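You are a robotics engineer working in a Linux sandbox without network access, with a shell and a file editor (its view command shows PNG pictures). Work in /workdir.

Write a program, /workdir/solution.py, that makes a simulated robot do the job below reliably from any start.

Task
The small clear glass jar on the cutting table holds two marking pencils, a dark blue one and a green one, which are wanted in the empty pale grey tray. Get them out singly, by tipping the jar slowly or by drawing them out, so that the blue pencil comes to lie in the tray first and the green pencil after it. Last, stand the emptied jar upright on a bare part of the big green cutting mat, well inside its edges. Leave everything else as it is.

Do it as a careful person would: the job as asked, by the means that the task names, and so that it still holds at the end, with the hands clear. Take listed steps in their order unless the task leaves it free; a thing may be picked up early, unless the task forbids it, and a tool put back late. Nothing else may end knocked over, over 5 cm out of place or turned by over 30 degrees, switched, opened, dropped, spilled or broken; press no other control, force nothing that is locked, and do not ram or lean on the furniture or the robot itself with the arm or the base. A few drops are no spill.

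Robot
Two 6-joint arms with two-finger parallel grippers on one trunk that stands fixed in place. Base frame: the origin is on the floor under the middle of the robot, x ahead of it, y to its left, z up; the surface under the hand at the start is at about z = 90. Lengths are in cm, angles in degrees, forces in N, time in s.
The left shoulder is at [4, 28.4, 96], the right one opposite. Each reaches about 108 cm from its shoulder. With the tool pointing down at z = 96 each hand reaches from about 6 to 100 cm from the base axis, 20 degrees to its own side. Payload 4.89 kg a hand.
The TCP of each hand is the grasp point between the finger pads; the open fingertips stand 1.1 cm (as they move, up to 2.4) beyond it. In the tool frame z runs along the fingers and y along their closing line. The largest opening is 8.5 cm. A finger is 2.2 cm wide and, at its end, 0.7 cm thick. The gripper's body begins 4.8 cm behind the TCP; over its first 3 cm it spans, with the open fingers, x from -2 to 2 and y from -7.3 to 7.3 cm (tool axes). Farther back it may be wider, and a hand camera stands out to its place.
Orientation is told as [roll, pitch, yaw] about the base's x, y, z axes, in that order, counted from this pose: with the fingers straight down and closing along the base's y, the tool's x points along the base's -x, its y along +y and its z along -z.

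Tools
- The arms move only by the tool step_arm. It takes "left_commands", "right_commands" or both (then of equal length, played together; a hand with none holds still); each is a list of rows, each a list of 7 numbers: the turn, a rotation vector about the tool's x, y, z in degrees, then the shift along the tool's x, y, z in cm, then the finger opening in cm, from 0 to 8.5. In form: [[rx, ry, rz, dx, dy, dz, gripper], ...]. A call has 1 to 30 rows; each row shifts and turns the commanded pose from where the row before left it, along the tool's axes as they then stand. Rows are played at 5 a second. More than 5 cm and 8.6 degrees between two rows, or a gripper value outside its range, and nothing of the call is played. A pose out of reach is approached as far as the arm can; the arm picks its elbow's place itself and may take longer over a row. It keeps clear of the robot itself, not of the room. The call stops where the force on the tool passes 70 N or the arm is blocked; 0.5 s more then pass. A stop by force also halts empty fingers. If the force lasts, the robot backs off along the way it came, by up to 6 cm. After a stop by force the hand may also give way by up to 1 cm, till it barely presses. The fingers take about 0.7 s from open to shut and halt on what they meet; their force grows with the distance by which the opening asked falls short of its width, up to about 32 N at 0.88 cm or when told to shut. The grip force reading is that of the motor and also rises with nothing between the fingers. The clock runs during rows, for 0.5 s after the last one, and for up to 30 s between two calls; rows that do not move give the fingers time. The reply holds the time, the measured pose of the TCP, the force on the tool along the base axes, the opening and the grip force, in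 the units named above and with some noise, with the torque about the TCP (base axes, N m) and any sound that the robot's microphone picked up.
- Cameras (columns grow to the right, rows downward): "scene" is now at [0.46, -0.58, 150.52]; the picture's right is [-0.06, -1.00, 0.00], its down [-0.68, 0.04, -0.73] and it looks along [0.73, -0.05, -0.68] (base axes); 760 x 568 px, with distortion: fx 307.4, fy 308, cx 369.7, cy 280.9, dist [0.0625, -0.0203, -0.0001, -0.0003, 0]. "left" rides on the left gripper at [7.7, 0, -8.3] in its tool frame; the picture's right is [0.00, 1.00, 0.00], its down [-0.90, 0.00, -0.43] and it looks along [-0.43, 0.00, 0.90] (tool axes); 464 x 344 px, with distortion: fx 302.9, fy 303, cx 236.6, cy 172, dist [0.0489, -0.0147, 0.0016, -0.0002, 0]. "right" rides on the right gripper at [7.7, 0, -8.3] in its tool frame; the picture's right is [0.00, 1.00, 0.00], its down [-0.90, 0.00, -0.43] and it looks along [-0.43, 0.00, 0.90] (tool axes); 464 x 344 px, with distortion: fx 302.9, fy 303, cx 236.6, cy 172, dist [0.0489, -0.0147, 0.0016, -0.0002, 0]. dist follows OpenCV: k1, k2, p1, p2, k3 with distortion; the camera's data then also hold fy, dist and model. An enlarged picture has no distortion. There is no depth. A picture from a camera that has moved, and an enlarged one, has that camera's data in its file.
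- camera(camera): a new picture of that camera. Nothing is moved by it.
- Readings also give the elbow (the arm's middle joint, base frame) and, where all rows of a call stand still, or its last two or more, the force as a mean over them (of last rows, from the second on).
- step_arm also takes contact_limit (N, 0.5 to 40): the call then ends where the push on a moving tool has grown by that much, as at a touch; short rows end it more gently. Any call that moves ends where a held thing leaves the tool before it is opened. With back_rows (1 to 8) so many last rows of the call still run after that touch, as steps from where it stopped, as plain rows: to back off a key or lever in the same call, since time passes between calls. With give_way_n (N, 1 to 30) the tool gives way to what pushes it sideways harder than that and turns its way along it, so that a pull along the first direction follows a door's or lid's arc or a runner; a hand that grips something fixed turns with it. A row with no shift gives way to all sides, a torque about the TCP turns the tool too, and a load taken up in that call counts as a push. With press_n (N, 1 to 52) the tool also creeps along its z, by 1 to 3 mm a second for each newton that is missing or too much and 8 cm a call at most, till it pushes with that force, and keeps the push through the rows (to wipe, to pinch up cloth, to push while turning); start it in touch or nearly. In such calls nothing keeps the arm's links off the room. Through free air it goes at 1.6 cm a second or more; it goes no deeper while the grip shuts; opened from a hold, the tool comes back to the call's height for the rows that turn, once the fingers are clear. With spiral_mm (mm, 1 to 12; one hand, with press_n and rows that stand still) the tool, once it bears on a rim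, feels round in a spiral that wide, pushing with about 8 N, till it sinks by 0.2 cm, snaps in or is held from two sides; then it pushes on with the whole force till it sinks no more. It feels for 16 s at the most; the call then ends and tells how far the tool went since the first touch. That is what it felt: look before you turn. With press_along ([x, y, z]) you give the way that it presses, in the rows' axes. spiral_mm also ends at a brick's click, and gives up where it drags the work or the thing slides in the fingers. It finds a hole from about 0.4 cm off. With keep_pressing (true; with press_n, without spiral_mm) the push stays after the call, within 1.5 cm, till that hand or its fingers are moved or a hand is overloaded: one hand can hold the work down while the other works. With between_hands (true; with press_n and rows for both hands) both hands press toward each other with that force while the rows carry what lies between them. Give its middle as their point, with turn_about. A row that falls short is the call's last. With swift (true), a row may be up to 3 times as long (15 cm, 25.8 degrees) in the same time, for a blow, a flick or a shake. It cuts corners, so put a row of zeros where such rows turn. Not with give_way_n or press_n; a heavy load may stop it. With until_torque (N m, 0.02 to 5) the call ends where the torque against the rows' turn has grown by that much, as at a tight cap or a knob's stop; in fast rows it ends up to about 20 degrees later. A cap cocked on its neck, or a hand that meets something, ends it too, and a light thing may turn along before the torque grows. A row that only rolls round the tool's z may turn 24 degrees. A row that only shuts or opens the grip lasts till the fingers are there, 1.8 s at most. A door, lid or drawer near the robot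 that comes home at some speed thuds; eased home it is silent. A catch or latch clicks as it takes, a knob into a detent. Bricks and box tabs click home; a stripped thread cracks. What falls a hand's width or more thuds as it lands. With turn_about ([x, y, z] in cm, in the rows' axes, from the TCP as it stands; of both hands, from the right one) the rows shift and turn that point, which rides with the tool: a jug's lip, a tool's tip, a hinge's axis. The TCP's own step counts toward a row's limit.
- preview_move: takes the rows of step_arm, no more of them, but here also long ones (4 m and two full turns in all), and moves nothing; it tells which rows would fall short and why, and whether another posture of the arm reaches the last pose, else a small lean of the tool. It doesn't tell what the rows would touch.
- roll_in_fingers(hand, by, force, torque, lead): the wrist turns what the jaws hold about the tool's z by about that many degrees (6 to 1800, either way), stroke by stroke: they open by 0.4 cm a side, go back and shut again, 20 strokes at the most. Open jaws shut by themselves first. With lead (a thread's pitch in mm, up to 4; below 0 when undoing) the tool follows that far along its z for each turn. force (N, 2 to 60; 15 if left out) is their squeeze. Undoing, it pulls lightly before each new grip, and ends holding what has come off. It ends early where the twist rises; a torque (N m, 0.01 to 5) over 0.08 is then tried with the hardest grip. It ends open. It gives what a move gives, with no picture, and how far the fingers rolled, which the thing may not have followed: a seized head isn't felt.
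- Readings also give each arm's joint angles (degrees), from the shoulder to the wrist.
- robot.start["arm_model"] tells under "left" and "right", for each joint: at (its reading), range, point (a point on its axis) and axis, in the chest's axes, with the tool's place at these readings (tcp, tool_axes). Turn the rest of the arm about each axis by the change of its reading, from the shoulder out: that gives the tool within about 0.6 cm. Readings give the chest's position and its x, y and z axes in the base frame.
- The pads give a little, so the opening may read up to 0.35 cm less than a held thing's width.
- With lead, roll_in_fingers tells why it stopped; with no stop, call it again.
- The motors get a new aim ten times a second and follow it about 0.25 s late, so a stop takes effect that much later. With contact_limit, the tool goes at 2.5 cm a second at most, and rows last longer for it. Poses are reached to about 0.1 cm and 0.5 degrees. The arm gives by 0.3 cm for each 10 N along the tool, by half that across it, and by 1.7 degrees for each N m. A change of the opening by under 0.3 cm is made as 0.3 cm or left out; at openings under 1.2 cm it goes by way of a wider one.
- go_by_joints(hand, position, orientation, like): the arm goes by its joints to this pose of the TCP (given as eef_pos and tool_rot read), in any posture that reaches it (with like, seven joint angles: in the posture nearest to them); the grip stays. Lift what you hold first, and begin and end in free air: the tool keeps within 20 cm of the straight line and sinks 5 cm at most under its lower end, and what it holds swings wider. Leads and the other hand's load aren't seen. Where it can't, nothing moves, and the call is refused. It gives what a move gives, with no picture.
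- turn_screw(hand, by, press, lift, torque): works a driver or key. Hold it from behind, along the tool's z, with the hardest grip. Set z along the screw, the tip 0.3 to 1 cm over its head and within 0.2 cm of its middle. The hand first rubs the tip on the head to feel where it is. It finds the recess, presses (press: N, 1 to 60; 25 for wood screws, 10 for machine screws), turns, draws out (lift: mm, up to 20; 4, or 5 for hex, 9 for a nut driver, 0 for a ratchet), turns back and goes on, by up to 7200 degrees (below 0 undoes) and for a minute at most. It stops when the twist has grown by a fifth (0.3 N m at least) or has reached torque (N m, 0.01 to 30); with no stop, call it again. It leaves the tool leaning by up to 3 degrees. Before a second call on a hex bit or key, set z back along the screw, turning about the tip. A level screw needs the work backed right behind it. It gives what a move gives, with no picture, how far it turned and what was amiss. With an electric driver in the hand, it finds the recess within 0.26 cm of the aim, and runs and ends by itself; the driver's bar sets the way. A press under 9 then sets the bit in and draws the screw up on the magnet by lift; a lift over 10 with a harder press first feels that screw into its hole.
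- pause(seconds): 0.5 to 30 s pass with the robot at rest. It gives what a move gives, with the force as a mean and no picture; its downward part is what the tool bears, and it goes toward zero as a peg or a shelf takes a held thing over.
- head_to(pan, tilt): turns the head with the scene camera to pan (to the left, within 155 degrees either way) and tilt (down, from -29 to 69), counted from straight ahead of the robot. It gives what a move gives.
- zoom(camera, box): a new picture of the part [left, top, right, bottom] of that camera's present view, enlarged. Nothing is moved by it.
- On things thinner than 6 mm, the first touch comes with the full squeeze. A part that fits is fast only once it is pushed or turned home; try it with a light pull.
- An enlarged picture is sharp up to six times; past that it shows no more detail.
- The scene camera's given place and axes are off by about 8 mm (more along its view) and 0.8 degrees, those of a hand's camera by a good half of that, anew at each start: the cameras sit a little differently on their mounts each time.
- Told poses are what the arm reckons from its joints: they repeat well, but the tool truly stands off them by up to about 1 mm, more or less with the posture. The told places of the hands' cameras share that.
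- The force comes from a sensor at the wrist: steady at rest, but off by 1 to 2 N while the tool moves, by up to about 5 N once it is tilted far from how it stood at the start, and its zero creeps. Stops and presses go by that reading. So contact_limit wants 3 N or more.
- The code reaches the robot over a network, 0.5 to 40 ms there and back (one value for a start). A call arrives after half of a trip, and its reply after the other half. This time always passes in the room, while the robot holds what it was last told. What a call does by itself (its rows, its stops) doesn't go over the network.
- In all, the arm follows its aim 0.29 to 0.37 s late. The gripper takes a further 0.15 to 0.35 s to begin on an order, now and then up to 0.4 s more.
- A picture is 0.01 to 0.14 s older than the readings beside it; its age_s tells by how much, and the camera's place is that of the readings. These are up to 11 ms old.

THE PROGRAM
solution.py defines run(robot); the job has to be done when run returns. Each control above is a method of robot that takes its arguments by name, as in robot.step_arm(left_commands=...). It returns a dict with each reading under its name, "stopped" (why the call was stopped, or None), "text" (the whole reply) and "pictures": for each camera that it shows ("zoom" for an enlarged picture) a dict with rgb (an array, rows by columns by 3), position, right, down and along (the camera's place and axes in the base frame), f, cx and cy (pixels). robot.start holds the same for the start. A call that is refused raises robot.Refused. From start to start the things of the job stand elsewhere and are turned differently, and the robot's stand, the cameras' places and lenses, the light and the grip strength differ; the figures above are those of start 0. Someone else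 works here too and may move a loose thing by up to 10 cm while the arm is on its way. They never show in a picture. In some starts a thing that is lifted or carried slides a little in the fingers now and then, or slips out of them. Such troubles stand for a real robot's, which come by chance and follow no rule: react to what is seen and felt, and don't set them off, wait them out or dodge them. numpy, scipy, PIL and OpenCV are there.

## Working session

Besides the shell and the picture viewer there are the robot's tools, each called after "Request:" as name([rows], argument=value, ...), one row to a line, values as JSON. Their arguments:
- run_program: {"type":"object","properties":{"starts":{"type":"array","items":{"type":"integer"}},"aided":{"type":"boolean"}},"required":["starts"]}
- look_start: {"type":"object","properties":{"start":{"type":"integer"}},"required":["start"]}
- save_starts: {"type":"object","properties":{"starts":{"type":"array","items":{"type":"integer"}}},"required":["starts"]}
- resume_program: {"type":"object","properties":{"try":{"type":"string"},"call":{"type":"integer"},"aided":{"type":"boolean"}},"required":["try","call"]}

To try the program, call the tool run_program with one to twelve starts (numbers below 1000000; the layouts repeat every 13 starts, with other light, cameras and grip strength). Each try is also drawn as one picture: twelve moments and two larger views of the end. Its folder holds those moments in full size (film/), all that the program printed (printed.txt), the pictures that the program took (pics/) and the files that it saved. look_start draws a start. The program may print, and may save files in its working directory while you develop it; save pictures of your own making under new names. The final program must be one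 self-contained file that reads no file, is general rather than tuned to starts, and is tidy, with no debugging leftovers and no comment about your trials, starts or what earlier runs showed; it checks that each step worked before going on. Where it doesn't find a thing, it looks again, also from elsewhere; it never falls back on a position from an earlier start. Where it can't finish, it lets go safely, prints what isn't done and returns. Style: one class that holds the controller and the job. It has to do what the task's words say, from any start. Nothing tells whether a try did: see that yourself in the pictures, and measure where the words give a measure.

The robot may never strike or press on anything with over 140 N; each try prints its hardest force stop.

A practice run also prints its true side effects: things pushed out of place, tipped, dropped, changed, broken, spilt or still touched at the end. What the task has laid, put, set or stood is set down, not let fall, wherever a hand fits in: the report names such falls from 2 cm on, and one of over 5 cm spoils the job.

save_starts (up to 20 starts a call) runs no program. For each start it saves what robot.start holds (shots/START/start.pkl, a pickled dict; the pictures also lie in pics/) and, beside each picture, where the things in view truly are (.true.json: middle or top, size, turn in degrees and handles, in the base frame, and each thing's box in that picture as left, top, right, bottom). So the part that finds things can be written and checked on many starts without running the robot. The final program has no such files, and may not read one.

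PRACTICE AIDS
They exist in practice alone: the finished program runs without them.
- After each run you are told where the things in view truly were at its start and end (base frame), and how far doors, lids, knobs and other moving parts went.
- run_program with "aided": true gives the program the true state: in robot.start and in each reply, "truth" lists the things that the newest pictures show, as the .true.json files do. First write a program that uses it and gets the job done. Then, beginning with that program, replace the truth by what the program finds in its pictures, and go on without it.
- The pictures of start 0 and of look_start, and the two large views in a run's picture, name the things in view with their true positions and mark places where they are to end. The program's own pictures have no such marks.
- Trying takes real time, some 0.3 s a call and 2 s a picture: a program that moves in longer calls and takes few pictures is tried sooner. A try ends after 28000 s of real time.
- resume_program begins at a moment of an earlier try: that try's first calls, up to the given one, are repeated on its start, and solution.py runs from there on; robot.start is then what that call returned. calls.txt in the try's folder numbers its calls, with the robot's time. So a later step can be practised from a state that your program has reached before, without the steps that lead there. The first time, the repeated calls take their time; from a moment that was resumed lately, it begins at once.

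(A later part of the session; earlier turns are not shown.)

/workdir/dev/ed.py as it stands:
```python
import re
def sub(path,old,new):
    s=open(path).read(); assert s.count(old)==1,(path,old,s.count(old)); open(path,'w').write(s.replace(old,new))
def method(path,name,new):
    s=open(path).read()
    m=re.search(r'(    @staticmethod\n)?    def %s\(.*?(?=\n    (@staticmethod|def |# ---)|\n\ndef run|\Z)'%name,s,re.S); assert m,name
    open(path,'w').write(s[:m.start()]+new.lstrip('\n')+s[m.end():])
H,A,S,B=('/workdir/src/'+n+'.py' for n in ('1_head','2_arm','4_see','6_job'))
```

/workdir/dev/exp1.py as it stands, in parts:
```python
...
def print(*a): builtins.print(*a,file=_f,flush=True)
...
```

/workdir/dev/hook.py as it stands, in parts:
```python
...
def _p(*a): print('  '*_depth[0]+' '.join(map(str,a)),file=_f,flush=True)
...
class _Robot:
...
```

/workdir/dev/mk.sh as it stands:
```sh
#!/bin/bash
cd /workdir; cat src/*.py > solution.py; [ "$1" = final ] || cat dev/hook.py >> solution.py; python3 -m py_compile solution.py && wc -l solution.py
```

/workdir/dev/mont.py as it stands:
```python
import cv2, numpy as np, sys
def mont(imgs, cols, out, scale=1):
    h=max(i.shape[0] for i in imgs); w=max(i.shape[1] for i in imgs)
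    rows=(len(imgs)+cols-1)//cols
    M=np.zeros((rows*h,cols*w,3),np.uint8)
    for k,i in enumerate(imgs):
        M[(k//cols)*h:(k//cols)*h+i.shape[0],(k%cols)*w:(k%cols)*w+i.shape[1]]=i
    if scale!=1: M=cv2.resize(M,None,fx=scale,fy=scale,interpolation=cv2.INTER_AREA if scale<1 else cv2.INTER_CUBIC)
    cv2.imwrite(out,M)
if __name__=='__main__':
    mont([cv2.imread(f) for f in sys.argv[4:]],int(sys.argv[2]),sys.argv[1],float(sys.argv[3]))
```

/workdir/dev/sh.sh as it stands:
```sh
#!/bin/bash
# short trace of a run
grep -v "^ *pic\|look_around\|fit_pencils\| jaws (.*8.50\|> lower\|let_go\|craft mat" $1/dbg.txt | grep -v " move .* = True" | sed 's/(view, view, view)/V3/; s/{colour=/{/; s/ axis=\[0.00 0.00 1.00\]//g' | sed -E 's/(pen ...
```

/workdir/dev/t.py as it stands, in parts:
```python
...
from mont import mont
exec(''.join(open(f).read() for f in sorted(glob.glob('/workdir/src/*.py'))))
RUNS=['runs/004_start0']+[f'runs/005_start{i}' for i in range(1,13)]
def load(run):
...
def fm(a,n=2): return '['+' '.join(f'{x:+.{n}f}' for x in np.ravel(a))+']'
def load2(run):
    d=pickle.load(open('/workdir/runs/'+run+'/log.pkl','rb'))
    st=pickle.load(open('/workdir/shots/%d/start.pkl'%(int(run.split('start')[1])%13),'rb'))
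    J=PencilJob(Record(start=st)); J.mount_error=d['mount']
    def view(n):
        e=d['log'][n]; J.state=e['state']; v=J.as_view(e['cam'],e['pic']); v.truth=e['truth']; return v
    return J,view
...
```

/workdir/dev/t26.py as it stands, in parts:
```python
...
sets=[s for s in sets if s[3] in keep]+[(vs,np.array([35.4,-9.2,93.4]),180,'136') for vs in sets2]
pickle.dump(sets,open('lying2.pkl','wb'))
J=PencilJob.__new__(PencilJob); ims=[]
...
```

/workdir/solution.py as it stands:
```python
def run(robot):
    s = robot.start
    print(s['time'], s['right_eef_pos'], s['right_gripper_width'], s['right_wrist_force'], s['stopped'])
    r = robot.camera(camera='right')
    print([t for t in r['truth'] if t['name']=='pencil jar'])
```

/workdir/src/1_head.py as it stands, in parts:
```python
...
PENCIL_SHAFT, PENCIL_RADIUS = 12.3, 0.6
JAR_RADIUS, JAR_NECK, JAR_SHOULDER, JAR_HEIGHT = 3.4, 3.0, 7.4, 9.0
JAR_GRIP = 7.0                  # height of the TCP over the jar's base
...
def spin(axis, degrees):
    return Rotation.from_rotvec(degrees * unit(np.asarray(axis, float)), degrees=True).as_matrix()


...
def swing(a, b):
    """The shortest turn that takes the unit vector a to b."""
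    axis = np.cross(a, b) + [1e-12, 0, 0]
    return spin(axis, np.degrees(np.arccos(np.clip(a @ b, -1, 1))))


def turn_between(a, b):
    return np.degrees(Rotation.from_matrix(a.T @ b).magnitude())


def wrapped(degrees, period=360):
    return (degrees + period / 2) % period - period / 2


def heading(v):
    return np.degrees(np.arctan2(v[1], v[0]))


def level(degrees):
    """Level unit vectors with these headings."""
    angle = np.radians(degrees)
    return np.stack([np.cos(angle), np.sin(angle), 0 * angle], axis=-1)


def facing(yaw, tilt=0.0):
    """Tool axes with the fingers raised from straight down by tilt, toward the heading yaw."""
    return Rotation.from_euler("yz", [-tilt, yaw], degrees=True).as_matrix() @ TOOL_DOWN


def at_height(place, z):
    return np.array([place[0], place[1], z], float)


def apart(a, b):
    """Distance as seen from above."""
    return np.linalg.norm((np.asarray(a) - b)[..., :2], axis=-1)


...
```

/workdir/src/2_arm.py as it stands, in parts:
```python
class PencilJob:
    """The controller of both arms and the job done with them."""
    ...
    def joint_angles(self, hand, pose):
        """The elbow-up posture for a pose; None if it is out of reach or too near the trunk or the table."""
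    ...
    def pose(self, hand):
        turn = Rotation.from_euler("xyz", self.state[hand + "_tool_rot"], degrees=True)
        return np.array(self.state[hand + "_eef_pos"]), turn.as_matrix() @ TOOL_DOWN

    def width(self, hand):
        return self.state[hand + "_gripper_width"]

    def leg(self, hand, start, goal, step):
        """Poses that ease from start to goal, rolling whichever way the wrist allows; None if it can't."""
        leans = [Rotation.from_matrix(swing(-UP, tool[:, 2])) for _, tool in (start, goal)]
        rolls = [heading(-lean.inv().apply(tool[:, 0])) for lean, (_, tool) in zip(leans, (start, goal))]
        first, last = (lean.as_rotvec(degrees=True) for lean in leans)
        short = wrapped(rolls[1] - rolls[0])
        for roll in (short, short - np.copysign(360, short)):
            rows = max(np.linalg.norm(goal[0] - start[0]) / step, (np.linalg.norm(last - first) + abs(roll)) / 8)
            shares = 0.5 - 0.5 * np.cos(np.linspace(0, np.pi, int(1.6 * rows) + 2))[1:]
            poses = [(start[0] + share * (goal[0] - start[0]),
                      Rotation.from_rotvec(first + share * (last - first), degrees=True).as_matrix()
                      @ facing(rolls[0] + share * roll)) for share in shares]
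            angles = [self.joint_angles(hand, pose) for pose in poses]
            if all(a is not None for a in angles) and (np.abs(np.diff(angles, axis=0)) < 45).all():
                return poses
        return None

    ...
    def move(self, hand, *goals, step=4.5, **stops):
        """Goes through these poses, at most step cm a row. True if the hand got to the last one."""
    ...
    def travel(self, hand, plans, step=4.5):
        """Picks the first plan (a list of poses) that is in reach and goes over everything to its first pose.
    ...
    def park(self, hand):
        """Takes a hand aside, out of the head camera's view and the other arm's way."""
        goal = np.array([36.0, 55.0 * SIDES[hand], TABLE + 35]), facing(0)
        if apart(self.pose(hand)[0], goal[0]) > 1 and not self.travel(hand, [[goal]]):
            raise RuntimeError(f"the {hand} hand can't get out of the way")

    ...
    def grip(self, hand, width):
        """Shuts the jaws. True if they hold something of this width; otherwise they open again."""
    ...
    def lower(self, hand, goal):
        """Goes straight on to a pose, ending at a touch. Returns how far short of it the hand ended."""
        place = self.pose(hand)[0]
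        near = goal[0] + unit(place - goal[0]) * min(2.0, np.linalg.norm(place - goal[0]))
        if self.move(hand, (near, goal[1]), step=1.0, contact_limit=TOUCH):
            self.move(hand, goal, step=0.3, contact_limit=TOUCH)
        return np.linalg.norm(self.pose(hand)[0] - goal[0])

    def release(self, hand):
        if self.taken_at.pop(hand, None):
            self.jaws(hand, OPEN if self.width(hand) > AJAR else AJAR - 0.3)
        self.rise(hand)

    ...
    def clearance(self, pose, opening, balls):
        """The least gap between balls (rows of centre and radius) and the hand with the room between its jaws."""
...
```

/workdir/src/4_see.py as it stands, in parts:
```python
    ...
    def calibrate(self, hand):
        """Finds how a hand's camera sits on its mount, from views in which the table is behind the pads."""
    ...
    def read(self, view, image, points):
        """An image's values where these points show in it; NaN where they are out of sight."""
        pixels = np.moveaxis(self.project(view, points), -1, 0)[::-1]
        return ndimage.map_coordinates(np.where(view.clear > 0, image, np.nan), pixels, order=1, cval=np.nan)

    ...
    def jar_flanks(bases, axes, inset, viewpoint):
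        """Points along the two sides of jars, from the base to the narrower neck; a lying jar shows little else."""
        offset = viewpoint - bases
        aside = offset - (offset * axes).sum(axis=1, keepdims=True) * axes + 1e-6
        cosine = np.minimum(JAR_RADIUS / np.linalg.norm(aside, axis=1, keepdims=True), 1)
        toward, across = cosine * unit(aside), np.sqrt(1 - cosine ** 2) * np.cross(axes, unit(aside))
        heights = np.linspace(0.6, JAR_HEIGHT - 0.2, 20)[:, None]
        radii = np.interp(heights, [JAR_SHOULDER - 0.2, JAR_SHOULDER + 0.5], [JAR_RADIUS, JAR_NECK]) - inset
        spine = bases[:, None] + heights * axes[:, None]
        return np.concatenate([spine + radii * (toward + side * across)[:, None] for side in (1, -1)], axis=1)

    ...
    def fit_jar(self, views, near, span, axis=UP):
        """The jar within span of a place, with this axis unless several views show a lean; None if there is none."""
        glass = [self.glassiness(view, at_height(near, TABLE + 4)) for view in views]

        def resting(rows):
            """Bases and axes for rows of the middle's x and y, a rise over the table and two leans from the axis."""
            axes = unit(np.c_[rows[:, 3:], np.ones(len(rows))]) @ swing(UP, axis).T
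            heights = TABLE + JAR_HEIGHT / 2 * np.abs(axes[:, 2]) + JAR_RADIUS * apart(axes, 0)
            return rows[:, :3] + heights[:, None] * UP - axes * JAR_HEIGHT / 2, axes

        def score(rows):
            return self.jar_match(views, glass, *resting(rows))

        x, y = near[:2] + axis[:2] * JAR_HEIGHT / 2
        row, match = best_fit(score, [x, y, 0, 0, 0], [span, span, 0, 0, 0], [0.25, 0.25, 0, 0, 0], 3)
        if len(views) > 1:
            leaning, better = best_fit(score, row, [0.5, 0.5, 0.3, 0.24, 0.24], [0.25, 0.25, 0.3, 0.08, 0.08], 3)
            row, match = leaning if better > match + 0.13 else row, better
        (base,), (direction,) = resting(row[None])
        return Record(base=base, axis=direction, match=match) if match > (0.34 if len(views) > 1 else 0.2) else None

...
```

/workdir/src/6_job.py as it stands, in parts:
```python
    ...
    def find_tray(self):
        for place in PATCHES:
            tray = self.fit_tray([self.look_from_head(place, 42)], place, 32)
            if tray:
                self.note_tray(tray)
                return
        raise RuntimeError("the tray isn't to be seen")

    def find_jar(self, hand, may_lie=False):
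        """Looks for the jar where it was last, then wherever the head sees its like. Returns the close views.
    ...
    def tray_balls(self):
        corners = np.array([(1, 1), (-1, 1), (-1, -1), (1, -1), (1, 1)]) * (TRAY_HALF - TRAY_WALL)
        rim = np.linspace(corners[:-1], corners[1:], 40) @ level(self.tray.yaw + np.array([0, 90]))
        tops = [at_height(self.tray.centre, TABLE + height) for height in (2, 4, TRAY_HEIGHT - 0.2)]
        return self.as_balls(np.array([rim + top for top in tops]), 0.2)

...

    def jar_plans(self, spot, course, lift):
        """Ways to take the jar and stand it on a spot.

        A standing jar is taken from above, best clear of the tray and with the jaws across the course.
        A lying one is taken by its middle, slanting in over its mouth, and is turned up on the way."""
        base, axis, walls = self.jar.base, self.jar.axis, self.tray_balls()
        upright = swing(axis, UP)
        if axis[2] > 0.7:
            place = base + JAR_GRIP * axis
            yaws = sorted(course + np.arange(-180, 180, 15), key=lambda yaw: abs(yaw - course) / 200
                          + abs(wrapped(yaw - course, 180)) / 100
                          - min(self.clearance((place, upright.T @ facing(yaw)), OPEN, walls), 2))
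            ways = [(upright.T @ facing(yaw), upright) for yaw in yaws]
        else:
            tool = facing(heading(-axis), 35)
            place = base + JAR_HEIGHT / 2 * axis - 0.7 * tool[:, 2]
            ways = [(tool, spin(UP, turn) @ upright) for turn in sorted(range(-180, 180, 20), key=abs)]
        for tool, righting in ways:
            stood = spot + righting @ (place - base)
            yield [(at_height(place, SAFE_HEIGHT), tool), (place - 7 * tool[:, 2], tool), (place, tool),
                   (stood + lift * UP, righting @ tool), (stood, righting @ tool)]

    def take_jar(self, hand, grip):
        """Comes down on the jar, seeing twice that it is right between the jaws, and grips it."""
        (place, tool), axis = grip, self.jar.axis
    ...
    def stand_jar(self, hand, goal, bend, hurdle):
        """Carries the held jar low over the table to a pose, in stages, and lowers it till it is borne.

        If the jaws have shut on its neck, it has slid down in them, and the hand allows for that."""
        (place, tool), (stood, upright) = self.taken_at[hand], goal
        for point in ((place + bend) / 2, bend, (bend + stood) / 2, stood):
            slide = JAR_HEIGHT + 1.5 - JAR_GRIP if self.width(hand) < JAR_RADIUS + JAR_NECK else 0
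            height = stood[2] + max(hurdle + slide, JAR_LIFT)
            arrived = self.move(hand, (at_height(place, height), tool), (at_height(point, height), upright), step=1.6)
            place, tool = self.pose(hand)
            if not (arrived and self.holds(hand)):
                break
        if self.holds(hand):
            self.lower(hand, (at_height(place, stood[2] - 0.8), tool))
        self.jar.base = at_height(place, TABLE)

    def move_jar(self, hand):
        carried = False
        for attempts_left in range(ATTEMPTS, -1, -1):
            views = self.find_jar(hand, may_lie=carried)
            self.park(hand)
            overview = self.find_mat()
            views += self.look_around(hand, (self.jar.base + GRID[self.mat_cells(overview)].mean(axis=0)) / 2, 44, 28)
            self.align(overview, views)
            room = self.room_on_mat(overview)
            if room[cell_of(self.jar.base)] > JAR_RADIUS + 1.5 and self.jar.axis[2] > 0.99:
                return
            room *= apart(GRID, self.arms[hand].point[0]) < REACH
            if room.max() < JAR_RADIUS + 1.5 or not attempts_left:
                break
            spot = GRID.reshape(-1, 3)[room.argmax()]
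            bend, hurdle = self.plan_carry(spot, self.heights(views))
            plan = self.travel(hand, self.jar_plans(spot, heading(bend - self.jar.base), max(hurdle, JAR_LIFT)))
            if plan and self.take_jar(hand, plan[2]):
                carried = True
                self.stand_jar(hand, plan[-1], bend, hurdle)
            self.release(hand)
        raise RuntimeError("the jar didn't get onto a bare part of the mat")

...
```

View /workdir/dev/a.png

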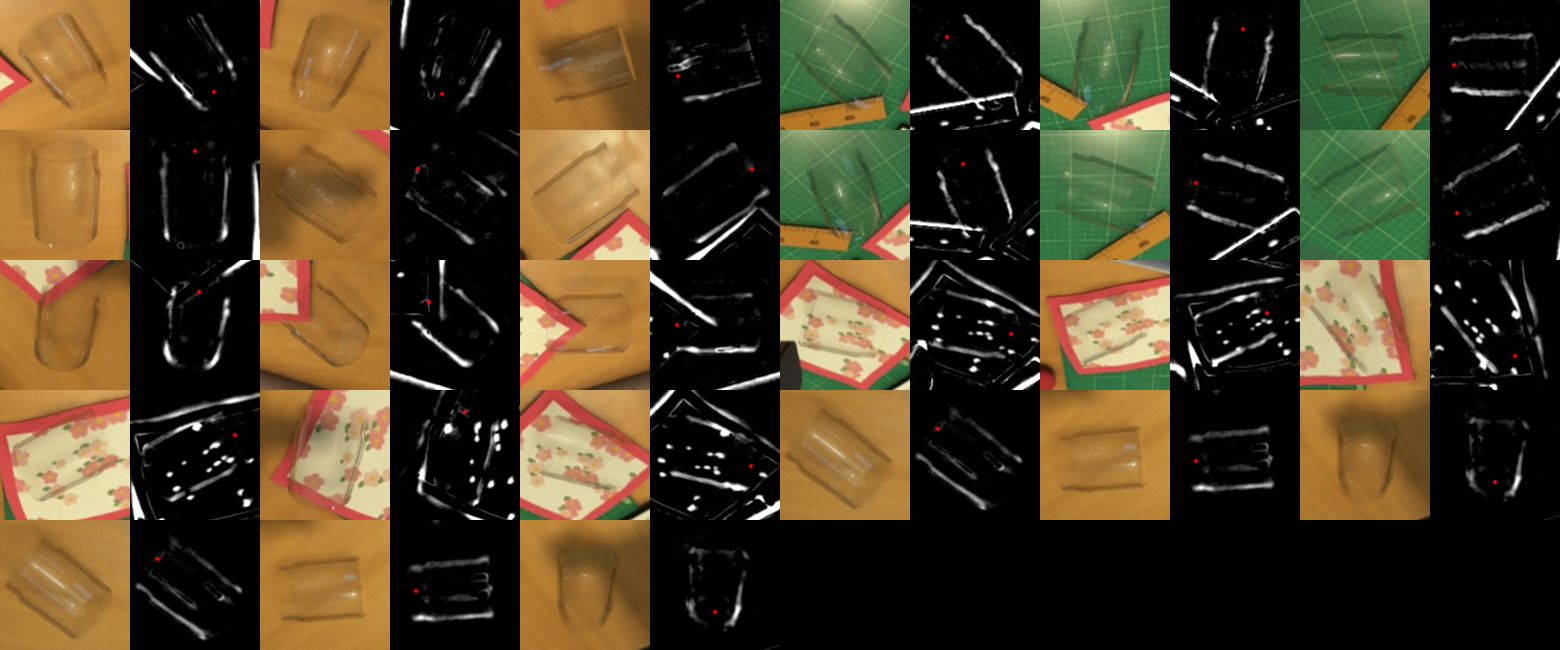

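```bash
cd /workdir/dev; cat > t27.py <<'EOF'
from t import *
exec(''.join(open(f).read() for f in sorted(glob.glob('/workdir/src/*.py'))).replace('(0.34 if len(views) > 1 else 0.2)','-1'))
sets=pickle.load(open('lying2.pkl','rb'))
J=PencilJob.__new__(PencilJob)
for vs,c,yaw,n in sets:
    a=level(float(yaw)); o=[]
    for v in vs:
        r=J.fit_jar([v],c-4.5*a,2,a); d=r.base+4.5*a-c; o.append('%+.2f(%.2f)'%(d@np.cross(UP,a),r.match))
    r=J.fit_jar(vs,c-4.5*a,3,a); q=J.fit_jar(vs,c+4.5*a,3,-a)
    print(n,o,'right %.2f reversed %.2f'%(r.match,q.match),'shift %.2f'%((q.base+4.5*q.axis-c)@a))
EOF
export OMP_NUM_THREADS=1 OPENBLAS_NUM_THREADS=1; timeout 400 python3 t27.py
```

```text
011/11 ['+0.28(0.70)', '-0.02(0.53)', '-0.27(0.33)'] right 0.51 reversed 0.36 shift -0.25
011/17 ['-0.13(0.79)', '-0.06(0.75)', '+0.03(0.73)'] right 0.75 reversed 0.67 shift -1.35
011/23 ['+0.03(0.76)', '-0.04(0.78)', '+0.15(0.82)'] right 0.76 reversed 0.65 shift -1.40
011/29 ['-0.19(0.63)', '-0.26(0.86)', '-0.12(0.70)'] right 0.72 reversed 0.66 shift -1.35
012/10 ['+0.14(0.57)', '-0.22(0.26)', '+0.34(0.45)'] right 0.45 reversed 0.43 shift -1.76
012/31 ['+0.04(0.62)', '-0.13(0.82)', '-0.12(0.87)'] right 0.75 reversed 0.69 shift -1.35
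012/52 ['-0.10(0.77)', '-0.11(0.81)', '+0.00(0.84)'] right 0.81 reversed 0.70 shift -1.29
012/57 ['-0.08(0.65)', '+0.09(0.82)', '+0.03(0.89)'] right 0.78 reversed 0.64 shift -1.34
013/31 ['-0.12(0.64)', '-0.01(0.85)', '-0.08(0.68)'] right 0.72 reversed 0.67 shift -1.39
013/52 ['-0.02(0.22)', '-0.27(0.45)', '-0.18(0.60)'] right 0.42 reversed 0.41 shift -1.67
013/61 ['-0.47(0.84)', '-0.36(0.90)', '-0.24(0.65)'] right 0.78 reversed 0.71 shift -1.66
013/71 ['-0.21(0.81)', '-0.07(0.77)', '-0.04(0.90)'] right 0.80 reversed 0.64 shift -1.17
013/79 ['-0.21(0.73)', '-0.22(0.46)', '-0.30(0.90)'] right 0.62 reversed 0.58 shift -1.64
136 ['+0.37(0.75)', '+0.06(0.83)', '-0.00(0.88)'] right 0.73 reversed 0.59 shift -1.25
136 ['+0.75(0.46)', '+0.62(0.52)', '-0.25(0.39)'] right 0.39 reversed 0.30 shift -0.63
```

```bash
cd /workdir/dev; cat > t27.py <<'EOF'
from t import *
src=''.join(open(f).read() for f in sorted(glob.glob('/workdir/src/*.py'))).replace('(0.34 if len(views) > 1 else 0.2)','-1')
sets=pickle.load(open('lying2.pkl','rb'))
old='np.linspace(0.6, JAR_HEIGHT - 0.2, 20)'
for new,neck in ((old,3.0),('np.r_[np.linspace(0.6, 6.9, 10), np.linspace(7.2, 8.8, 10)]',3.0),('np.r_[np.linspace(0.6, 6.9, 14), np.linspace(7.6, 8.8, 6)]',3.0),('np.r_[np.linspace(0.6, 6.9, 10), np.linspace(7.2, 8.8, 10)]',3.1),('np.r_[np.linspace(0.6, 6.9, 10), np.linspace(7.9, 8.8, 10)]',3.1)):
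    exec(src.replace(old,new).replace('3.4, 3.0, 7.4','3.4, %s, 7.4'%neck)); J=PencilJob.__new__(PencilJob); R=[];Q=[]
    for vs,c,yaw,n in sets:
        a=level(float(yaw))
        r=J.fit_jar(vs,c-4.5*a,3,a); q=J.fit_jar(vs,c+4.5*a,3,-a); R.append(r.match); Q.append(q.match)
    print(new,neck); print('  ',fm(R)); print('  ',fm(np.array(R)-Q))
EOF
export OMP_NUM_THREADS=1 OPENBLAS_NUM_THREADS=1; timeout 400 python3 t27.py
```

```text
np.linspace(0.6, JAR_HEIGHT - 0.2, 20) 3.0
   [+0.51 +0.75 +0.76 +0.72 +0.45 +0.75 +0.81 +0.78 +0.72 +0.42 +0.78 +0.80 +0.62 +0.73 +0.39]
   [+0.15 +0.08 +0.10 +0.05 +0.02 +0.06 +0.10 +0.14 +0.04 +0.01 +0.07 +0.15 +0.05 +0.15 +0.09]
np.r_[np.linspace(0.6, 6.9, 10), np.linspace(7.2, 8.8, 10)] 3.0
   [+0.61 +0.72 +0.82 +0.69 +0.44 +0.80 +0.86 +0.83 +0.76 +0.34 +0.75 +0.87 +0.58 +0.72 +0.47]
   [+0.30 +0.14 +0.29 +0.10 +0.02 +0.17 +0.22 +0.32 +0.10 -0.07 +0.22 +0.35 +0.05 +0.24 +0.19]
np.r_[np.linspace(0.6, 6.9, 14), np.linspace(7.6, 8.8, 6)] 3.0
   [+0.54 +0.72 +0.78 +0.70 +0.45 +0.76 +0.83 +0.80 +0.73 +0.38 +0.76 +0.82 +0.57 +0.74 +0.42]
   [+0.22 +0.12 +0.17 +0.09 +0.06 +0.12 +0.17 +0.19 +0.08 +0.03 +0.14 +0.24 +0.05 +0.22 +0.14]
np.r_[np.linspace(0.6, 6.9, 10), np.linspace(7.2, 8.8, 10)] 3.1
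   [+0.62 +0.77 +0.80 +0.68 +0.38 +0.80 +0.86 +0.82 +0.75 +0.44 +0.79 +0.87 +0.64 +0.75 +0.46]
   [+0.24 +0.13 +0.24 +0.05 -0.08 +0.12 +0.13 +0.13 +0.04 -0.00 +0.23 +0.15 +0.09 +0.19 +0.08]
np.r_[np.linspace(0.6, 6.9, 10), np.linspace(7.9, 8.8, 10)] 3.1
   [+0.62 +0.80 +0.83 +0.67 +0.36 +0.80 +0.88 +0.84 +0.74 +0.45 +0.79 +0.87 +0.61 +0.79 +0.47]
   [+0.23 +0.19 +0.32 +0.09 +0.03 +0.18 +0.17 +0.16 +0.11 +0.08 +0.27 +0.14 +0.17 +0.21 +0.06]
```

```bash
cd /workdir/dev; cat > e35.py <<'EOF'
from ed import *
sub(H,'3.4, 3.0, 7.4','3.4, 3.1, 7.4')
sub(S,'''        heights = np.linspace(0.6, JAR_HEIGHT - 0.2, 20)[:, None]
        radii = np.interp(heights, [JAR_SHOULDER - 0.2, JAR_SHOULDER + 0.5], [JAR_RADIUS, JAR_NECK]) - inset
''','''        heights = np.linspace([0.6, JAR_SHOULDER + 0.5], [JAR_SHOULDER - 0.5, JAR_HEIGHT - 0.2], 10).T.reshape(-1, 1)
        radii = np.where(heights < JAR_SHOULDER, JAR_RADIUS, JAR_NECK) - inset
''')
sub(S,'''"""Points along the two sides of jars, from the base to the narrower neck; a lying jar shows little else."""''','''"""Points on the two sides of jars, ten each on the body and the neck; a lying jar shows little else."""''')
sub(B,'self.width(hand) < JAR_RADIUS + JAR_NECK','self.width(hand) < 2 * JAR_NECK + 0.2')
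method(B,'jar_plans','''
    def jar_plans(self, spot, course, lift):
        """Ways to take the jar and stand it on a spot.

        A standing jar is taken from above, best clear of the tray and with the jaws across the course.
        A lying one is taken slanting in over its mouth and is turned up on the way. Where the arm can't do
        that, it is first laid on the spot with its mouth toward the robot."""
        base, axis, walls = self.jar.base, self.jar.axis, self.tray_balls()
        upright = swing(axis, UP)
        if axis[2] > 0.7:
            place = base + JAR_GRIP * axis
            yaws = sorted(course + np.arange(-180, 180, 15), key=lambda yaw: abs(yaw - course) / 200
                          + abs(wrapped(yaw - course, 180)) / 100
                          - min(self.clearance((place, upright.T @ facing(yaw)), OPEN, walls), 2))
            ways = [(upright.T @ facing(yaw), upright) for yaw in yaws]
        else:
            place, yaw = base + JAR_HEIGHT / 2 * axis + 0.6 * UP, heading(-axis)
            ways = [(facing(yaw, 35), spin(UP, angle) @ upright) for angle in sorted(range(-180, 180, 20), key=abs)]
            ways += [(facing(yaw + angle), spin(UP, -yaw)) for angle in (0, 180)]
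        for tool, turn in ways:
            stood = spot + turn @ (place - base) + JAR_RADIUS * apart(turn @ axis, 0) * UP
            yield [(at_height(place, SAFE_HEIGHT), tool), (place - 7 * tool[:, 2], tool), (place, tool),
                   (stood + lift * UP, turn @ tool), (stood, turn @ tool)]
''')
EOF
python3 e35.py
cat > topple.py <<'EOF'

def _resumed(robot,n):
    st=_pk.load(open('/workdir/shots/%d/start.pkl'%(n%13),'rb'))
    R=_Robot(robot); R.start={**st,**{k:v for k,v in robot.start.items() if k!='pictures'}}
    return PencilJob(R)
def run(robot):
    job=_resumed(robot,136); h='right'
    try:
        job.calibrate(h); job.find_tray(); job.jar=Record(base=np.array([40.4,-11.3,90.]))
        f=job.find_jar; job.find_jar=lambda hand,may_lie: f(hand,True)
        job.move_jar(h); job.find_jar=f; _p('DONE',job.jar); job.park(h)
    except Exception: _p(_tb.format_exc()); print(_tb.format_exc()[-400:])
    finally: _pk.dump(dict(log=_log,mount=job.mount_error),open('log.pkl','wb'))
EOF
./mk.sh; cat topple.py >> ../solution.py
```

```text
1093 solution.py
```

Request:
resume_program(try="runs/014_start136", call=176, aided=true)

```text
start 136: the program ran to its end; ended at 313 s after 0 calls; force stops 0; side effects: pen glass a was dropped, not set down; picture: runs/019_start136/film.png
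truly, at the start (base frame, cm): marking pencil middle [41.5, -12.7, 97.5], turned -80.0 degrees; tea tray middle [47.1, 12.2, 93.0], turned 13.0 degrees; marking pencil middle [39.7, -9.7, 97.5], turned 70.0 degrees; pencil jar middle [40.6, -11.2, 94.5], turned -180.0 degrees; craft mat top [89.9, -13.1, 90.3], turned -150.0 degrees; seam glue bottle middle [56.7, -37.7, 94.4], turned -150.0 degrees; sponge middle [45.1, -44.5, 91.6]; pincushion middle [56.2, -22.9, 91.6], turned -150.0 degrees; card template middle [62.7, -49.8, 90.1], turned -149.0 degrees; quilt block middle [63.0, -7.2, 90.4], its own corners [[64.2, 5.7, 90.2], [50.4, -6.9, 90.2], [61.6, -19.4, 90.5], [75.4, -6.8, 90.6]], 100% lying open; acrylic template middle [89.0, -30.4, 90.4], turned -138.0 degrees
truly, at the end (base frame, cm): marking pencil middle [51.7, 12.4, 90.9], turned -76.0 degrees; tea tray middle [47.1, 12.2, 93.0], turned 13.0 degrees; marking pencil middle [46.2, 13.1, 90.9], turned 104.0 degrees; pencil jar middle [74.5, -19.7, 94.8], turned 161.0 degrees; craft mat top [89.9, -13.1, 90.3], turned -150.0 degrees; pincushion middle [56.2, -22.9, 91.6], turned -150.0 degrees; sponge middle [45.1, -44.5, 91.6]; quilt block middle [63.0, -7.2, 90.4], its own corners [[64.2, 5.7, 90.2], [50.4, -6.9, 90.2], [61.6, -19.4, 90.5], [75.4, -6.8, 90.6]], 100% lying open
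Traceback (most recent call last):
  File "solution.py", line 1102, in run
    job.calibrate(h); job.find_tray(); job.jar=Record(base=np.array([40.4,-11.3,90.]))
    ~~~~~~~~~~~~~^^^
  File "solution.py", line 403, in calibrate
    raise RuntimeError(f"the {hand} camera doesn't show its fingers")
RuntimeError: the right camera doesn't show its fingers
```

```bash
cd /workdir; cat runs/019_start136/dbg.txt | cut -c1-200 | head; dev/mk.sh; cat >> solution.py <<'EOF'

def run(robot):
    st=_pk.load(open('/workdir/shots/6/start.pkl','rb'))
    R=_Robot(robot); R.start={**st,**{k:v for k,v in robot.start.items() if k!='pictures'}}
    job=PencilJob(R); print(robot.start['text'][:800]); print(job.joint_angles('right',job.pose('right')))
EOF
```

```text
> look_around (right, (68, -3))
   jaws (right, 8.50) = None t=312.7 w=8.51 at [31.15 -18.48 114.24] 
< look_around  = () 
> look_around (right, (60, -12))
   jaws (right, 8.50) = None t=312.7 w=8.51 at [31.15 -18.48 114.24] 
< look_around  = () 
> look_around (right, (74, 6))
   jaws (right, 8.50) = None t=312.7 w=8.51 at [31.15 -18.48 114.24] 
< look_around  = () 
Traceback (most recent call last):
1093 solution.py
```

Request:
resume_program(try="runs/014_start136", call=176, aided=true)

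```text
start 136: the program ran to its end; ended at 313 s after 0 calls; force stops 0; side effects: pen glass a was dropped, not set down; picture: runs/020_start136/film.png
truly, at the start (base frame, cm): marking pencil middle [41.5, -12.7, 97.5], turned -80.0 degrees; tea tray middle [47.1, 12.2, 93.0], turned 13.0 degrees; marking pencil middle [39.7, -9.7, 97.5], turned 70.0 degrees; pencil jar middle [40.6, -11.2, 94.5], turned -180.0 degrees; craft mat top [89.9, -13.1, 90.3], turned -150.0 degrees; seam glue bottle middle [56.7, -37.7, 94.4], turned -150.0 degrees; sponge middle [45.1, -44.5, 91.6]; pincushion middle [56.2, -22.9, 91.6], turned -150.0 degrees; card template middle [62.7, -49.8, 90.1], turned -149.0 degrees; quilt block middle [63.0, -7.2, 90.4], its own corners [[64.2, 5.7, 90.2], [50.4, -6.9, 90.2], [61.6, -19.4, 90.5], [75.4, -6.8, 90.6]], 100% lying open; acrylic template middle [89.0, -30.4, 90.4], turned -138.0 degrees
truly, at the end (base frame, cm): marking pencil middle [51.7, 12.4, 90.9], turned -76.0 degrees; tea tray middle [47.1, 12.2, 93.0], turned 13.0 degrees; marking pencil middle [46.2, 13.1, 90.9], turned 104.0 degrees; pencil jar middle [74.5, -19.7, 94.8], turned 161.0 degrees; craft mat top [89.9, -13.1, 90.3], turned -150.0 degrees; pincushion middle [56.2, -22.9, 91.6], turned -150.0 degrees; sponge middle [45.1, -44.5, 91.6]; quilt block middle [63.0, -7.2, 90.4], its own corners [[64.2, 5.7, 90.2], [50.4, -6.9, 90.2], [61.6, -19.4, 90.5], [75.4, -6.8, 90.6]], 100% lying open
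time: 312.7
left_eef_pos: [35.88, 55.0, 125.02]
left_tool_rot: [-0.3, 0.1, 0.1]
left_wrist_force: [-0.6, 0.4, -0.2]
left_torque: [-0.04, -0.08, 0.0]
left_gripper_width: 8.47
left_grip_force: 0.0
left_joint angles: [-47.9, -23.2, 0.0, 92.0, 68.5, 89.9, -47.8]
left_elbow: [-4.7, 29.09, 135.09]
right_eef_pos: [31.15, -18.48, 114.24]
right_tool_rot: [0.1, -9.7, 49.8]
right_wrist_force: [0.6, -0.3, -1.1]
right_torque: [0.06, 0.11, 0.03]
right_gripper_width: 8.51
right_grip_force: 0.1
right_joint angles: [15.9, -30.6, 0.0, 114.6, 92.0, 84.5, -33.5]
right_elbow: [-15.02, -47.3, 132.6]
right joints allow a turn about the tool's z of: [200.0, -140.0]
chest position: [0.0, -0.03, 96.0]
chest axes: [[1.0, 0.0, 0.0], [0.0, 1.0, 0.0], [0.0, 0.0, 1.0]]
head pan, tilt: [-8.0, 34.0]
None
```

```bash
cd /workdir/dev; python3 - <<'EOF'
from ed import *
sub(A,'''            angles = [self.joint_angles(hand, pose) for pose in poses]
''','''            angles = [self.joint_angles(hand, (place, tool)) for place, tool in poses
                      if np.linalg.norm(place - start[0]) > 1 or turn_between(tool, start[1]) > 3]
''')
sub(A,'''        """Poses that ease from start to goal, rolling whichever way the wrist allows; None if it can't."""''','''        """Poses that ease from start to goal, rolling whichever way the wrist allows; None if it can't.

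        The start may lie just beyond a limit, so poses close to it aren't checked."""''')
EOF
cat > topple.py <<'EOF'

def _resumed(robot,n):
    st=_pk.load(open('/workdir/shots/%d/start.pkl'%(n%13),'rb'))
    R=_Robot(robot); R.start={**st,**{k:v for k,v in robot.start.items() if k!='pictures'}}
    return PencilJob(R)
def run(robot):
    job=_resumed(robot,136); h='right'
    try:
        job.calibrate(h); job.park(h); job.find_tray(); job.jar=Record(base=np.array([75,-20,90.]))
        for yaw,x,y,turn in ((-60,38,-12,60),(-120,58,-5,0)):
            job.find_jar(h)
            mid=job.jar.base+4.5*UP
            def plans():
                for yaw in (-90,-110,-70,-130,-50,-150,0,180):
                    t=facing(yaw,-55); p=mid-0.7*t[:,2]
                    yield [(at_height(p-7*t[:,2],112),t),(p-7*t[:,2],t),(p,t),(p+12*UP,t)]
            pl=job.travel(h,plans()); job.move(h,pl[1]); job.lower(h,pl[2]); _p('grip',job.grip(h,6.6)); job.move(h,pl[3])
            t=facing(yaw,35); p=np.array([x,y,93.4])-0.7*t[:,2]
            pl=job.travel(h,[[(at_height(p,112),t),(p,t)]]); _p('plan',pl is not None)
            job.lower(h,(p-0.5*UP,t)); job.release(h)
            if turn:
                p=np.array([x,y,94.]); t=facing(yaw); job.move(h,(at_height(p,112),t)); job.lower(h,(p,t)); job.grip(h,6.6)
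                t=facing(yaw+turn); job.move(h,(p+UP,t)); job.lower(h,(p-0.5*UP,t)); job.release(h)
            _p('LAID',yaw+turn,x,y)
            job.jar.base=np.array([x+3,y-4,90.])
            f=job.find_jar; job.find_jar=lambda hand,may_lie: f(hand,True)
            job.move_jar(h); job.find_jar=f; _p('DONE',job.jar)
    except Exception: _p(_tb.format_exc()); print(_tb.format_exc()[-400:])
    finally: _pk.dump(dict(log=_log,mount=job.mount_error),open('log.pkl','wb'))
EOF
./mk.sh; cat topple.py >> ../solution.py
```

```text
1096 solution.py
```

Request:
resume_program(try="runs/014_start136", call=176, aided=true)

```text
start 136: the program ran to its end; ended at 934 s after 270 calls; force stops 0; side effects: pen glass a tipped; pen glass a was dropped, not set down; picture: runs/021_start136/film.png
truly, at the start (base frame, cm): marking pencil middle [41.5, -12.7, 97.5], turned -80.0 degrees; tea tray middle [47.1, 12.2, 93.0], turned 13.0 degrees; marking pencil middle [39.7, -9.7, 97.5], turned 70.0 degrees; pencil jar middle [40.6, -11.2, 94.5], turned -180.0 degrees; craft mat top [89.9, -13.1, 90.3], turned -150.0 degrees; seam glue bottle middle [56.7, -37.7, 94.4], turned -150.0 degrees; sponge middle [45.1, -44.5, 91.6]; pincushion middle [56.2, -22.9, 91.6], turned -150.0 degrees; card template middle [62.7, -49.8, 90.1], turned -149.0 degrees; quilt block middle [63.0, -7.2, 90.4], its own corners [[64.2, 5.7, 90.2], [50.4, -6.9, 90.2], [61.6, -19.4, 90.5], [75.4, -6.8, 90.6]], 100% lying open; acrylic template middle [89.0, -30.4, 90.4], turned -138.0 degrees
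truly, at the end (base frame, cm): marking pencil middle [51.7, 12.4, 90.9], turned -76.0 degrees; tea tray middle [47.1, 12.2, 93.0], turned 13.0 degrees; marking pencil middle [46.2, 13.1, 90.9], turned 104.0 degrees; pencil jar middle [77.1, -20.1, 94.8], turned 169.0 degrees; craft mat top [89.9, -13.1, 90.3], turned -150.0 degrees; craft mat middle [89.9, -13.1, 90.1], turned -150.0 degrees; acrylic template middle [89.0, -30.4, 90.4], turned -138.0 degrees; quilt block middle [63.0, -7.1, 90.4], its own corners [[64.2, 5.7, 90.2], [50.4, -6.9, 90.2], [61.6, -19.4, 90.5], [75.4, -6.8, 90.6]], 100% lying open; pincushion middle [56.2, -22.9, 91.6], turned -150.0 degrees; wooden ruler middle [100.8, -16.0, 90.6], turned 162.0 degrees; pattern booklet middle [80.7, 6.5, 90.9], turned -147.0 degrees; seam glue bottle middle [56.7, -37.7, 94.4], turned -150.0 degrees; card template middle [62.7, -49.8, 90.1], turned -149.0 degrees; sponge middle [45.1, -44.5, 91.6]; right pedestal top drawer middle [56.1, -49.6, 73.6], slid to 0.0 (shut 0.0, open 35.9)
truly, parts that move: right pedestal top drawer slides from 0 (shut) to 359 (open) mm: 0 at the start, 0 to 0 on the way, 0 at the end
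e 1065, in w
    try: r=g(s,*a,**k)
           ~^^^^^^^^^^
  File "solution.py", line 741, in find_jar
    for place in places():
                 ~~~~~~^^
  File "solution.py", line 736, in places
    self.park(hand)
    ~~~~~~~~~^^^^^^
  File "solution.py", line 280, in park
    raise RuntimeError(f"the {hand} hand can't get out of the way")
RuntimeError: the right hand can't get out of the way
```

```bash
cd /workdir; r=$(ls -d runs/*_start136 | tail -1); dev/sh.sh $r 170 | grep -v "fit_jar (V3, .*, 10, " | grep "LAID\|DONE\|plan_carry\|take_jar\|stand_jar\|PREVIEW\|False\|Error\|TRUTH pencil jar" | head -90
```

```text
        TRUTH pencil jar [74.5, -19.7, 94.8] 161.0 0
      TRUTH pencil jar [74.5, -19.7, 94.8] 162.0 0
      TRUTH pencil jar [74.5, -19.6, 106.7] 162.0 0
      TRUTH pencil jar [74.5, -19.6, 111.9] 162.0 0
      TRUTH pencil jar [38.0, -11.7, 111.1] -151.0 87
        TRUTH pencil jar [38.0, -11.9, 94.4] -151.0 88
        TRUTH pencil jar [38.0, -11.9, 93.5] -151.0 88
        TRUTH pencil jar [38.0, -11.9, 93.6] -151.0 88
   move (right, ([37.80 -11.65 93.47], R(-60,35))) = False t=387.4 w=6.49 at [37.80 -11.67 94.60] 
      TRUTH pencil jar [37.1, -12.1, 93.3] -150.0 91
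      TRUTH pencil jar [36.9, -12.2, 93.3] -150.0 91
        TRUTH pencil jar [37.1, -12.1, 93.3] -149.0 91
      TRUTH pencil jar [37.8, -11.7, 93.3] -150.0 91
      TRUTH pencil jar [37.8, -12.0, 94.2] -91.0 91
        TRUTH pencil jar [37.7, -12.0, 94.2] -90.0 91
        TRUTH pencil jar [37.7, -12.0, 93.3] -90.0 91
        TRUTH pencil jar [37.7, -12.0, 93.3] -91.0 91
   move (right, ([38.00 -12.00 93.50], R(-0,-0))) = False t=416.5 w=6.80 at [37.97 -12.01 94.01] 
      TRUTH pencil jar [37.6, -12.2, 93.3] -90.0 91
LAID 0 38 -12
 plan_carry ([77.00 -20.00 90.30], arr) = ([61.01 -9.15 91.85], 0.90) 
> take_jar (right, ([37.38 -11.88 94.00], R(0,-0)))
< take_jar  = True 
> stand_jar (right, ([72.50 -20.00 94.30], R(-0,-0)), [61.01 -9.15 91.85], 0.90)
        TRUTH pencil jar [49.5, -10.6, 97.7] -90.0 91
        TRUTH pencil jar [61.3, -9.2, 97.7] -91.0 89
        TRUTH pencil jar [67.1, -14.6, 97.7] -91.0 90
        TRUTH pencil jar [72.8, -20.1, 97.7] -91.0 89
          TRUTH pencil jar [72.8, -20.1, 94.7] -91.0 89
          TRUTH pencil jar [72.8, -20.1, 93.7] -91.0 89
     move (right, ([72.48 -20.07 93.50], R(0,-0))) = False t=583.1 w=6.80 at [72.51 -20.02 94.46] 
< stand_jar  = None 
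      TRUTH pencil jar [72.7, -20.3, 93.6] -89.0 91
 plan_carry ([77.00 -20.00 90.30], arr) = ([76.93 -20.09 91.88], 0.90) 
> take_jar (right, ([72.36 -20.23 93.91], R(0,35)))
        TRUTH pencil jar [72.7, -20.1, 93.6] -89.0 91
< take_jar  = True 
> stand_jar (right, ([77.30 -20.52 94.78], R(-60,-57)), [76.93 -20.09 91.88], 0.90)
        TRUTH pencil jar [74.2, -19.4, 98.6] -179.0 5
        TRUTH pencil jar [74.3, -19.3, 98.7] -180.0 0
        TRUTH pencil jar [76.5, -19.5, 98.6] 180.0 1
        TRUTH pencil jar [76.8, -19.7, 98.6] -180.0 1
        TRUTH pencil jar [76.9, -19.9, 98.7] -180.0 0
          TRUTH pencil jar [76.9, -19.8, 95.6] 180.0 0
          TRUTH pencil jar [76.8, -19.9, 94.8] -180.0 0
     move (right, ([77.27 -20.48 93.98], R(-60,-56))) = False t=678.5 w=6.75 at [77.23 -20.53 95.17] 
< stand_jar  = None 
      TRUTH pencil jar [76.8, -19.9, 94.8] -179.0 0
DONE namespace(base=array([ 76.7075, -19.855 ,  90.    ]), axis=array([0., 0., 1.]), match=np.float64(0.6223509903212088))
      TRUTH pencil jar [76.7, -19.9, 94.8] -179.0 0
      TRUTH pencil jar [76.7, -19.9, 106.8] -179.0 0
      TRUTH pencil jar [76.7, -20.1, 111.8] -174.0 0
      TRUTH pencil jar [58.1, -4.9, 111.9] 150.0 91
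        TRUTH pencil jar [58.2, -4.9, 95.3] 150.0 90
        TRUTH pencil jar [58.2, -4.9, 93.8] 150.0 91
   move (right, ([58.20 -4.65 93.47], R(-120,35))) = False t=768.3 w=6.75 at [58.21 -4.73 93.96] 
      TRUTH pencil jar [57.8, -4.6, 93.7] 150.0 93
LAID -120 58 -5
 plan_carry ([76.50 -20.00 90.30], arr) = ([66.66 -12.59 92.14], 0.90) 
> take_jar (right, ([57.25 -4.85 93.93], R(-121,-0)))
< take_jar  = False 
 plan_carry ([77.00 -20.50 90.30], arr) = ([68.45 -10.78 91.68], 0.90) 
> take_jar (right, ([57.32 -4.67 94.40], R(55,35)))
        TRUTH pencil jar [57.6, -4.4, 93.7] 150.0 93
< take_jar  = True 
> stand_jar (right, ([77.16 -19.93 94.90], R(75,-45)), [68.45 -10.78 91.68], 0.90)
        TRUTH pencil jar [62.6, -8.9, 98.2] 170.0 172
        TRUTH pencil jar [68.2, -12.0, 98.2] 170.0 172
        TRUTH pencil jar [72.5, -16.5, 98.3] 170.0 172
        TRUTH pencil jar [76.9, -21.1, 98.3] 170.0 173
          TRUTH pencil jar [76.9, -21.1, 95.3] 170.0 173
          TRUTH pencil jar [76.9, -21.1, 95.1] 170.0 174
     move (right, ([77.18 -19.86 94.10], R(74,-46))) = False t=932.2 w=6.80 at [77.19 -19.89 95.94] 
< stand_jar  = None 
      TRUTH pencil jar [77.1, -20.1, 94.8] 169.0 180
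    job.move_jar(h); job.find_jar=f; _p('DONE',job.jar)
    raise RuntimeError(f"the {hand} hand can't get out of the way")
RuntimeError: the right hand can't get out of the way
```

```bash
cd /workdir; grep -v "fit_jar ((view, view, view), .*, 10, " runs/021_start136/dbg.txt | awk '/< stand_jar/{n++} n>=3' | cut -c1-190 | head -30; cd dev; cat > t24.py <<'EOF'
from t import *
J,view=load2('021_start136'); view(-1); h='right'
t=facing(74,-46); p=np.array([77.19,-19.89,95.94])
for z in (96,100,104,108,112): 
    print(z,[ (lambda a: None if a is None else fm(a,0))(J.joint_angles(h,(at_height(p,z)-i*level(heading(p)),t))) for i in (0,4,8,12)])
EOF
export OMP_NUM_THREADS=1 OPENBLAS_NUM_THREADS=1; timeout 200 python3 t24.py
```

```text
< stand_jar  = None 
      TRUTH pencil jar [77.1, -20.1, 94.8] 169.0 180
 jaws (right, 8.50) = None t=933.7 w=8.51 at [77.19 -19.89 95.94] 
> find_jar (right, True)
  > look_around (right, [77.18 -19.86 90.00])
     jaws (right, 8.50) = None t=933.7 w=8.51 at [77.19 -19.89 95.94] 
  < look_around  = () 
  > look_around (right, [92.18 -19.86 90.00])
     jaws (right, 8.50) = None t=933.7 w=8.51 at [77.19 -19.89 95.94] 
  < look_around  = () 
  > look_around (right, [84.68 -6.87 90.00])
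     jaws (right, 8.50) = None t=933.7 w=8.51 at [77.19 -19.89 95.94] 
  < look_around  = () 
  > look_around (right, [69.68 -6.87 90.00])
     jaws (right, 8.50) = None t=933.7 w=8.51 at [77.19 -19.89 95.94] 
  < look_around  = () 
  > look_around (right, [62.18 -19.86 90.00])
     jaws (right, 8.50) = None t=933.7 w=8.51 at [77.19 -19.89 95.94] 
  < look_around  = () 
  > look_around (right, [69.68 -32.85 90.00])
     jaws (right, 8.50) = None t=933.7 w=8.51 at [77.19 -19.89 95.94] 
  < look_around  = () 
  > look_around (right, [84.68 -32.85 90.00])
     jaws (right, 8.50) = None t=933.7 w=8.51 at [77.19 -19.89 95.94] 
  < look_around  = () 
Traceback (most recent call last):
  File "solution.py", line 1123, in run
    job.move_jar(h); job.find_jar=f; _p('DONE',job.jar)
    ~~~~~~~~~~~~^^^
  File "solution.py", line 997, in move_jar
96 ['[+18 +59 +31 +60 +127 -46]', '[+20 +53 +43 +65 +126 -44]', '[+21 +47 +52 +68 +125 -42]', '[+23 +43 +60 +70 +124 -41]']
100 ['[+18 +60 +24 +54 +127 -46]', '[+20 +52 +38 +59 +126 -44]', '[+21 +47 +48 +63 +125 -42]', '[+23 +42 +56 +65 +124 -41]']
104 [None, '[+20 +53 +31 +53 +126 -44]', '[+21 +46 +43 +57 +125 -42]', '[+23 +41 +51 +59 +124 -41]']
108 [None, '[+20 +55 +22 +45 +126 -44]', '[+21 +47 +36 +51 +125 -42]', '[+23 +41 +45 +53 +124 -41]']
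112 [None, None, '[+21 +49 +26 +43 +125 -42]', '[+23 +42 +38 +47 +124 -41]']
```

```bash
cd /workdir/dev; python3 - <<'EOF'
from ed import *
method(B,'jar_plans','''
    def jar_plans(self, spot, course, hurdle):
        """Ways to take the jar and put it on a spot that leave the hand room to rise from it.

        A standing jar is taken from above, best clear of the tray and with the jaws across the course.
        A fallen one is first laid on the spot, its mouth toward the robot: on the plain mat its two ends are
        easily told apart. There it is taken slanting in over its mouth and turned up."""
        base, axis, walls = self.jar.base, self.jar.axis, self.tray_balls()
        upright = swing(axis, UP)
        if axis[2] > 0.7:
            place = base + JAR_GRIP * axis
            yaws = sorted(course + np.arange(-180, 180, 15), key=lambda yaw: abs(yaw - course) / 200
                          + abs(wrapped(yaw - course, 180)) / 100
                          - min(self.clearance((place, upright.T @ facing(yaw)), OPEN, walls), 2))
            ways = [(upright.T @ facing(yaw), upright) for yaw in yaws]
        else:
            place, yaw = base + JAR_HEIGHT / 2 * axis + 0.6 * UP, heading(-axis)
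            angles = sorted(range(-180, 180, 20), key=abs) if apart(place, spot) < JAR_HEIGHT else []
            ways = [(facing(yaw, 35), spin(UP, angle) @ upright) for angle in angles]
            ways += [(facing(yaw + angle), spin(UP, -yaw)) for angle in (0, 180)]
        for tool, turn in ways:
            stood = spot + turn @ (place - base) + JAR_RADIUS * apart(turn @ axis, 0) * UP
            yield [(at_height(place, SAFE_HEIGHT), tool), (place - 7 * tool[:, 2], tool), (place, tool),
                   (stood + max(hurdle, JAR_HEIGHT + 1) * UP, turn @ tool), (stood, turn @ tool)]
''')
sub(B,'heading(bend - self.jar.base), max(hurdle, JAR_LIFT)))','heading(bend - self.jar.base), hurdle))')
EOF
sed -i 's/for yaw,x,y,turn in .*/for yaw,x,y,turn in ((-120,58,-5,0),(170,48,-12,-40)):/' topple.py; ./mk.sh; cat topple.py >> ../solution.py
```

```text
1097 solution.py
```

Request:
resume_program(try="runs/014_start136", call=176, aided=true)

```text
start 136: the program ran to its end; ended at 781 s after 220 calls; force stops 0; side effects: pen glass a was dropped, not set down; picture: runs/022_start136/film.png
truly, at the start (base frame, cm): marking pencil middle [41.5, -12.7, 97.5], turned -80.0 degrees; tea tray middle [47.1, 12.2, 93.0], turned 13.0 degrees; marking pencil middle [39.7, -9.7, 97.5], turned 70.0 degrees; pencil jar middle [40.6, -11.2, 94.5], turned -180.0 degrees; craft mat top [89.9, -13.1, 90.3], turned -150.0 degrees; seam glue bottle middle [56.7, -37.7, 94.4], turned -150.0 degrees; sponge middle [45.1, -44.5, 91.6]; pincushion middle [56.2, -22.9, 91.6], turned -150.0 degrees; card template middle [62.7, -49.8, 90.1], turned -149.0 degrees; quilt block middle [63.0, -7.2, 90.4], its own corners [[64.2, 5.7, 90.2], [50.4, -6.9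, 90.2], [61.6, -19.4, 90.5], [75.4, -6.8, 90.6]], 100% lying open; acrylic template middle [89.0, -30.4, 90.4], turned -138.0 degrees
truly, at the end (base frame, cm): marking pencil middle [51.7, 12.4, 90.9], turned -76.0 degrees; tea tray middle [47.1, 12.2, 93.0], turned 13.0 degrees; marking pencil middle [46.2, 13.1, 90.9], turned 104.0 degrees; pencil jar middle [77.1, -20.3, 94.8], turned -150.0 degrees; craft mat top [89.9, -13.1, 90.3], turned -150.0 degrees; quilt block middle [63.0, -7.2, 90.4], its own corners [[64.2, 5.7, 90.2], [50.4, -6.9, 90.2], [61.6, -19.4, 90.5], [75.4, -6.8, 90.6]], 100% lying open; pattern booklet middle [80.7, 6.5, 90.9], turned -147.0 degrees; pincushion middle [56.2, -22.9, 91.6], turned -150.0 degrees; craft mat middle [89.9, -13.1, 90.1], turned -150.0 degrees; seam glue bottle middle [56.7, -37.7, 94.4], turned -150.0 degrees
truly, parts that move: right pedestal top drawer slides from 0 (shut) to 359 (open) mm: 0 at the start, 0 to 0 on the way, 0 at the end
```

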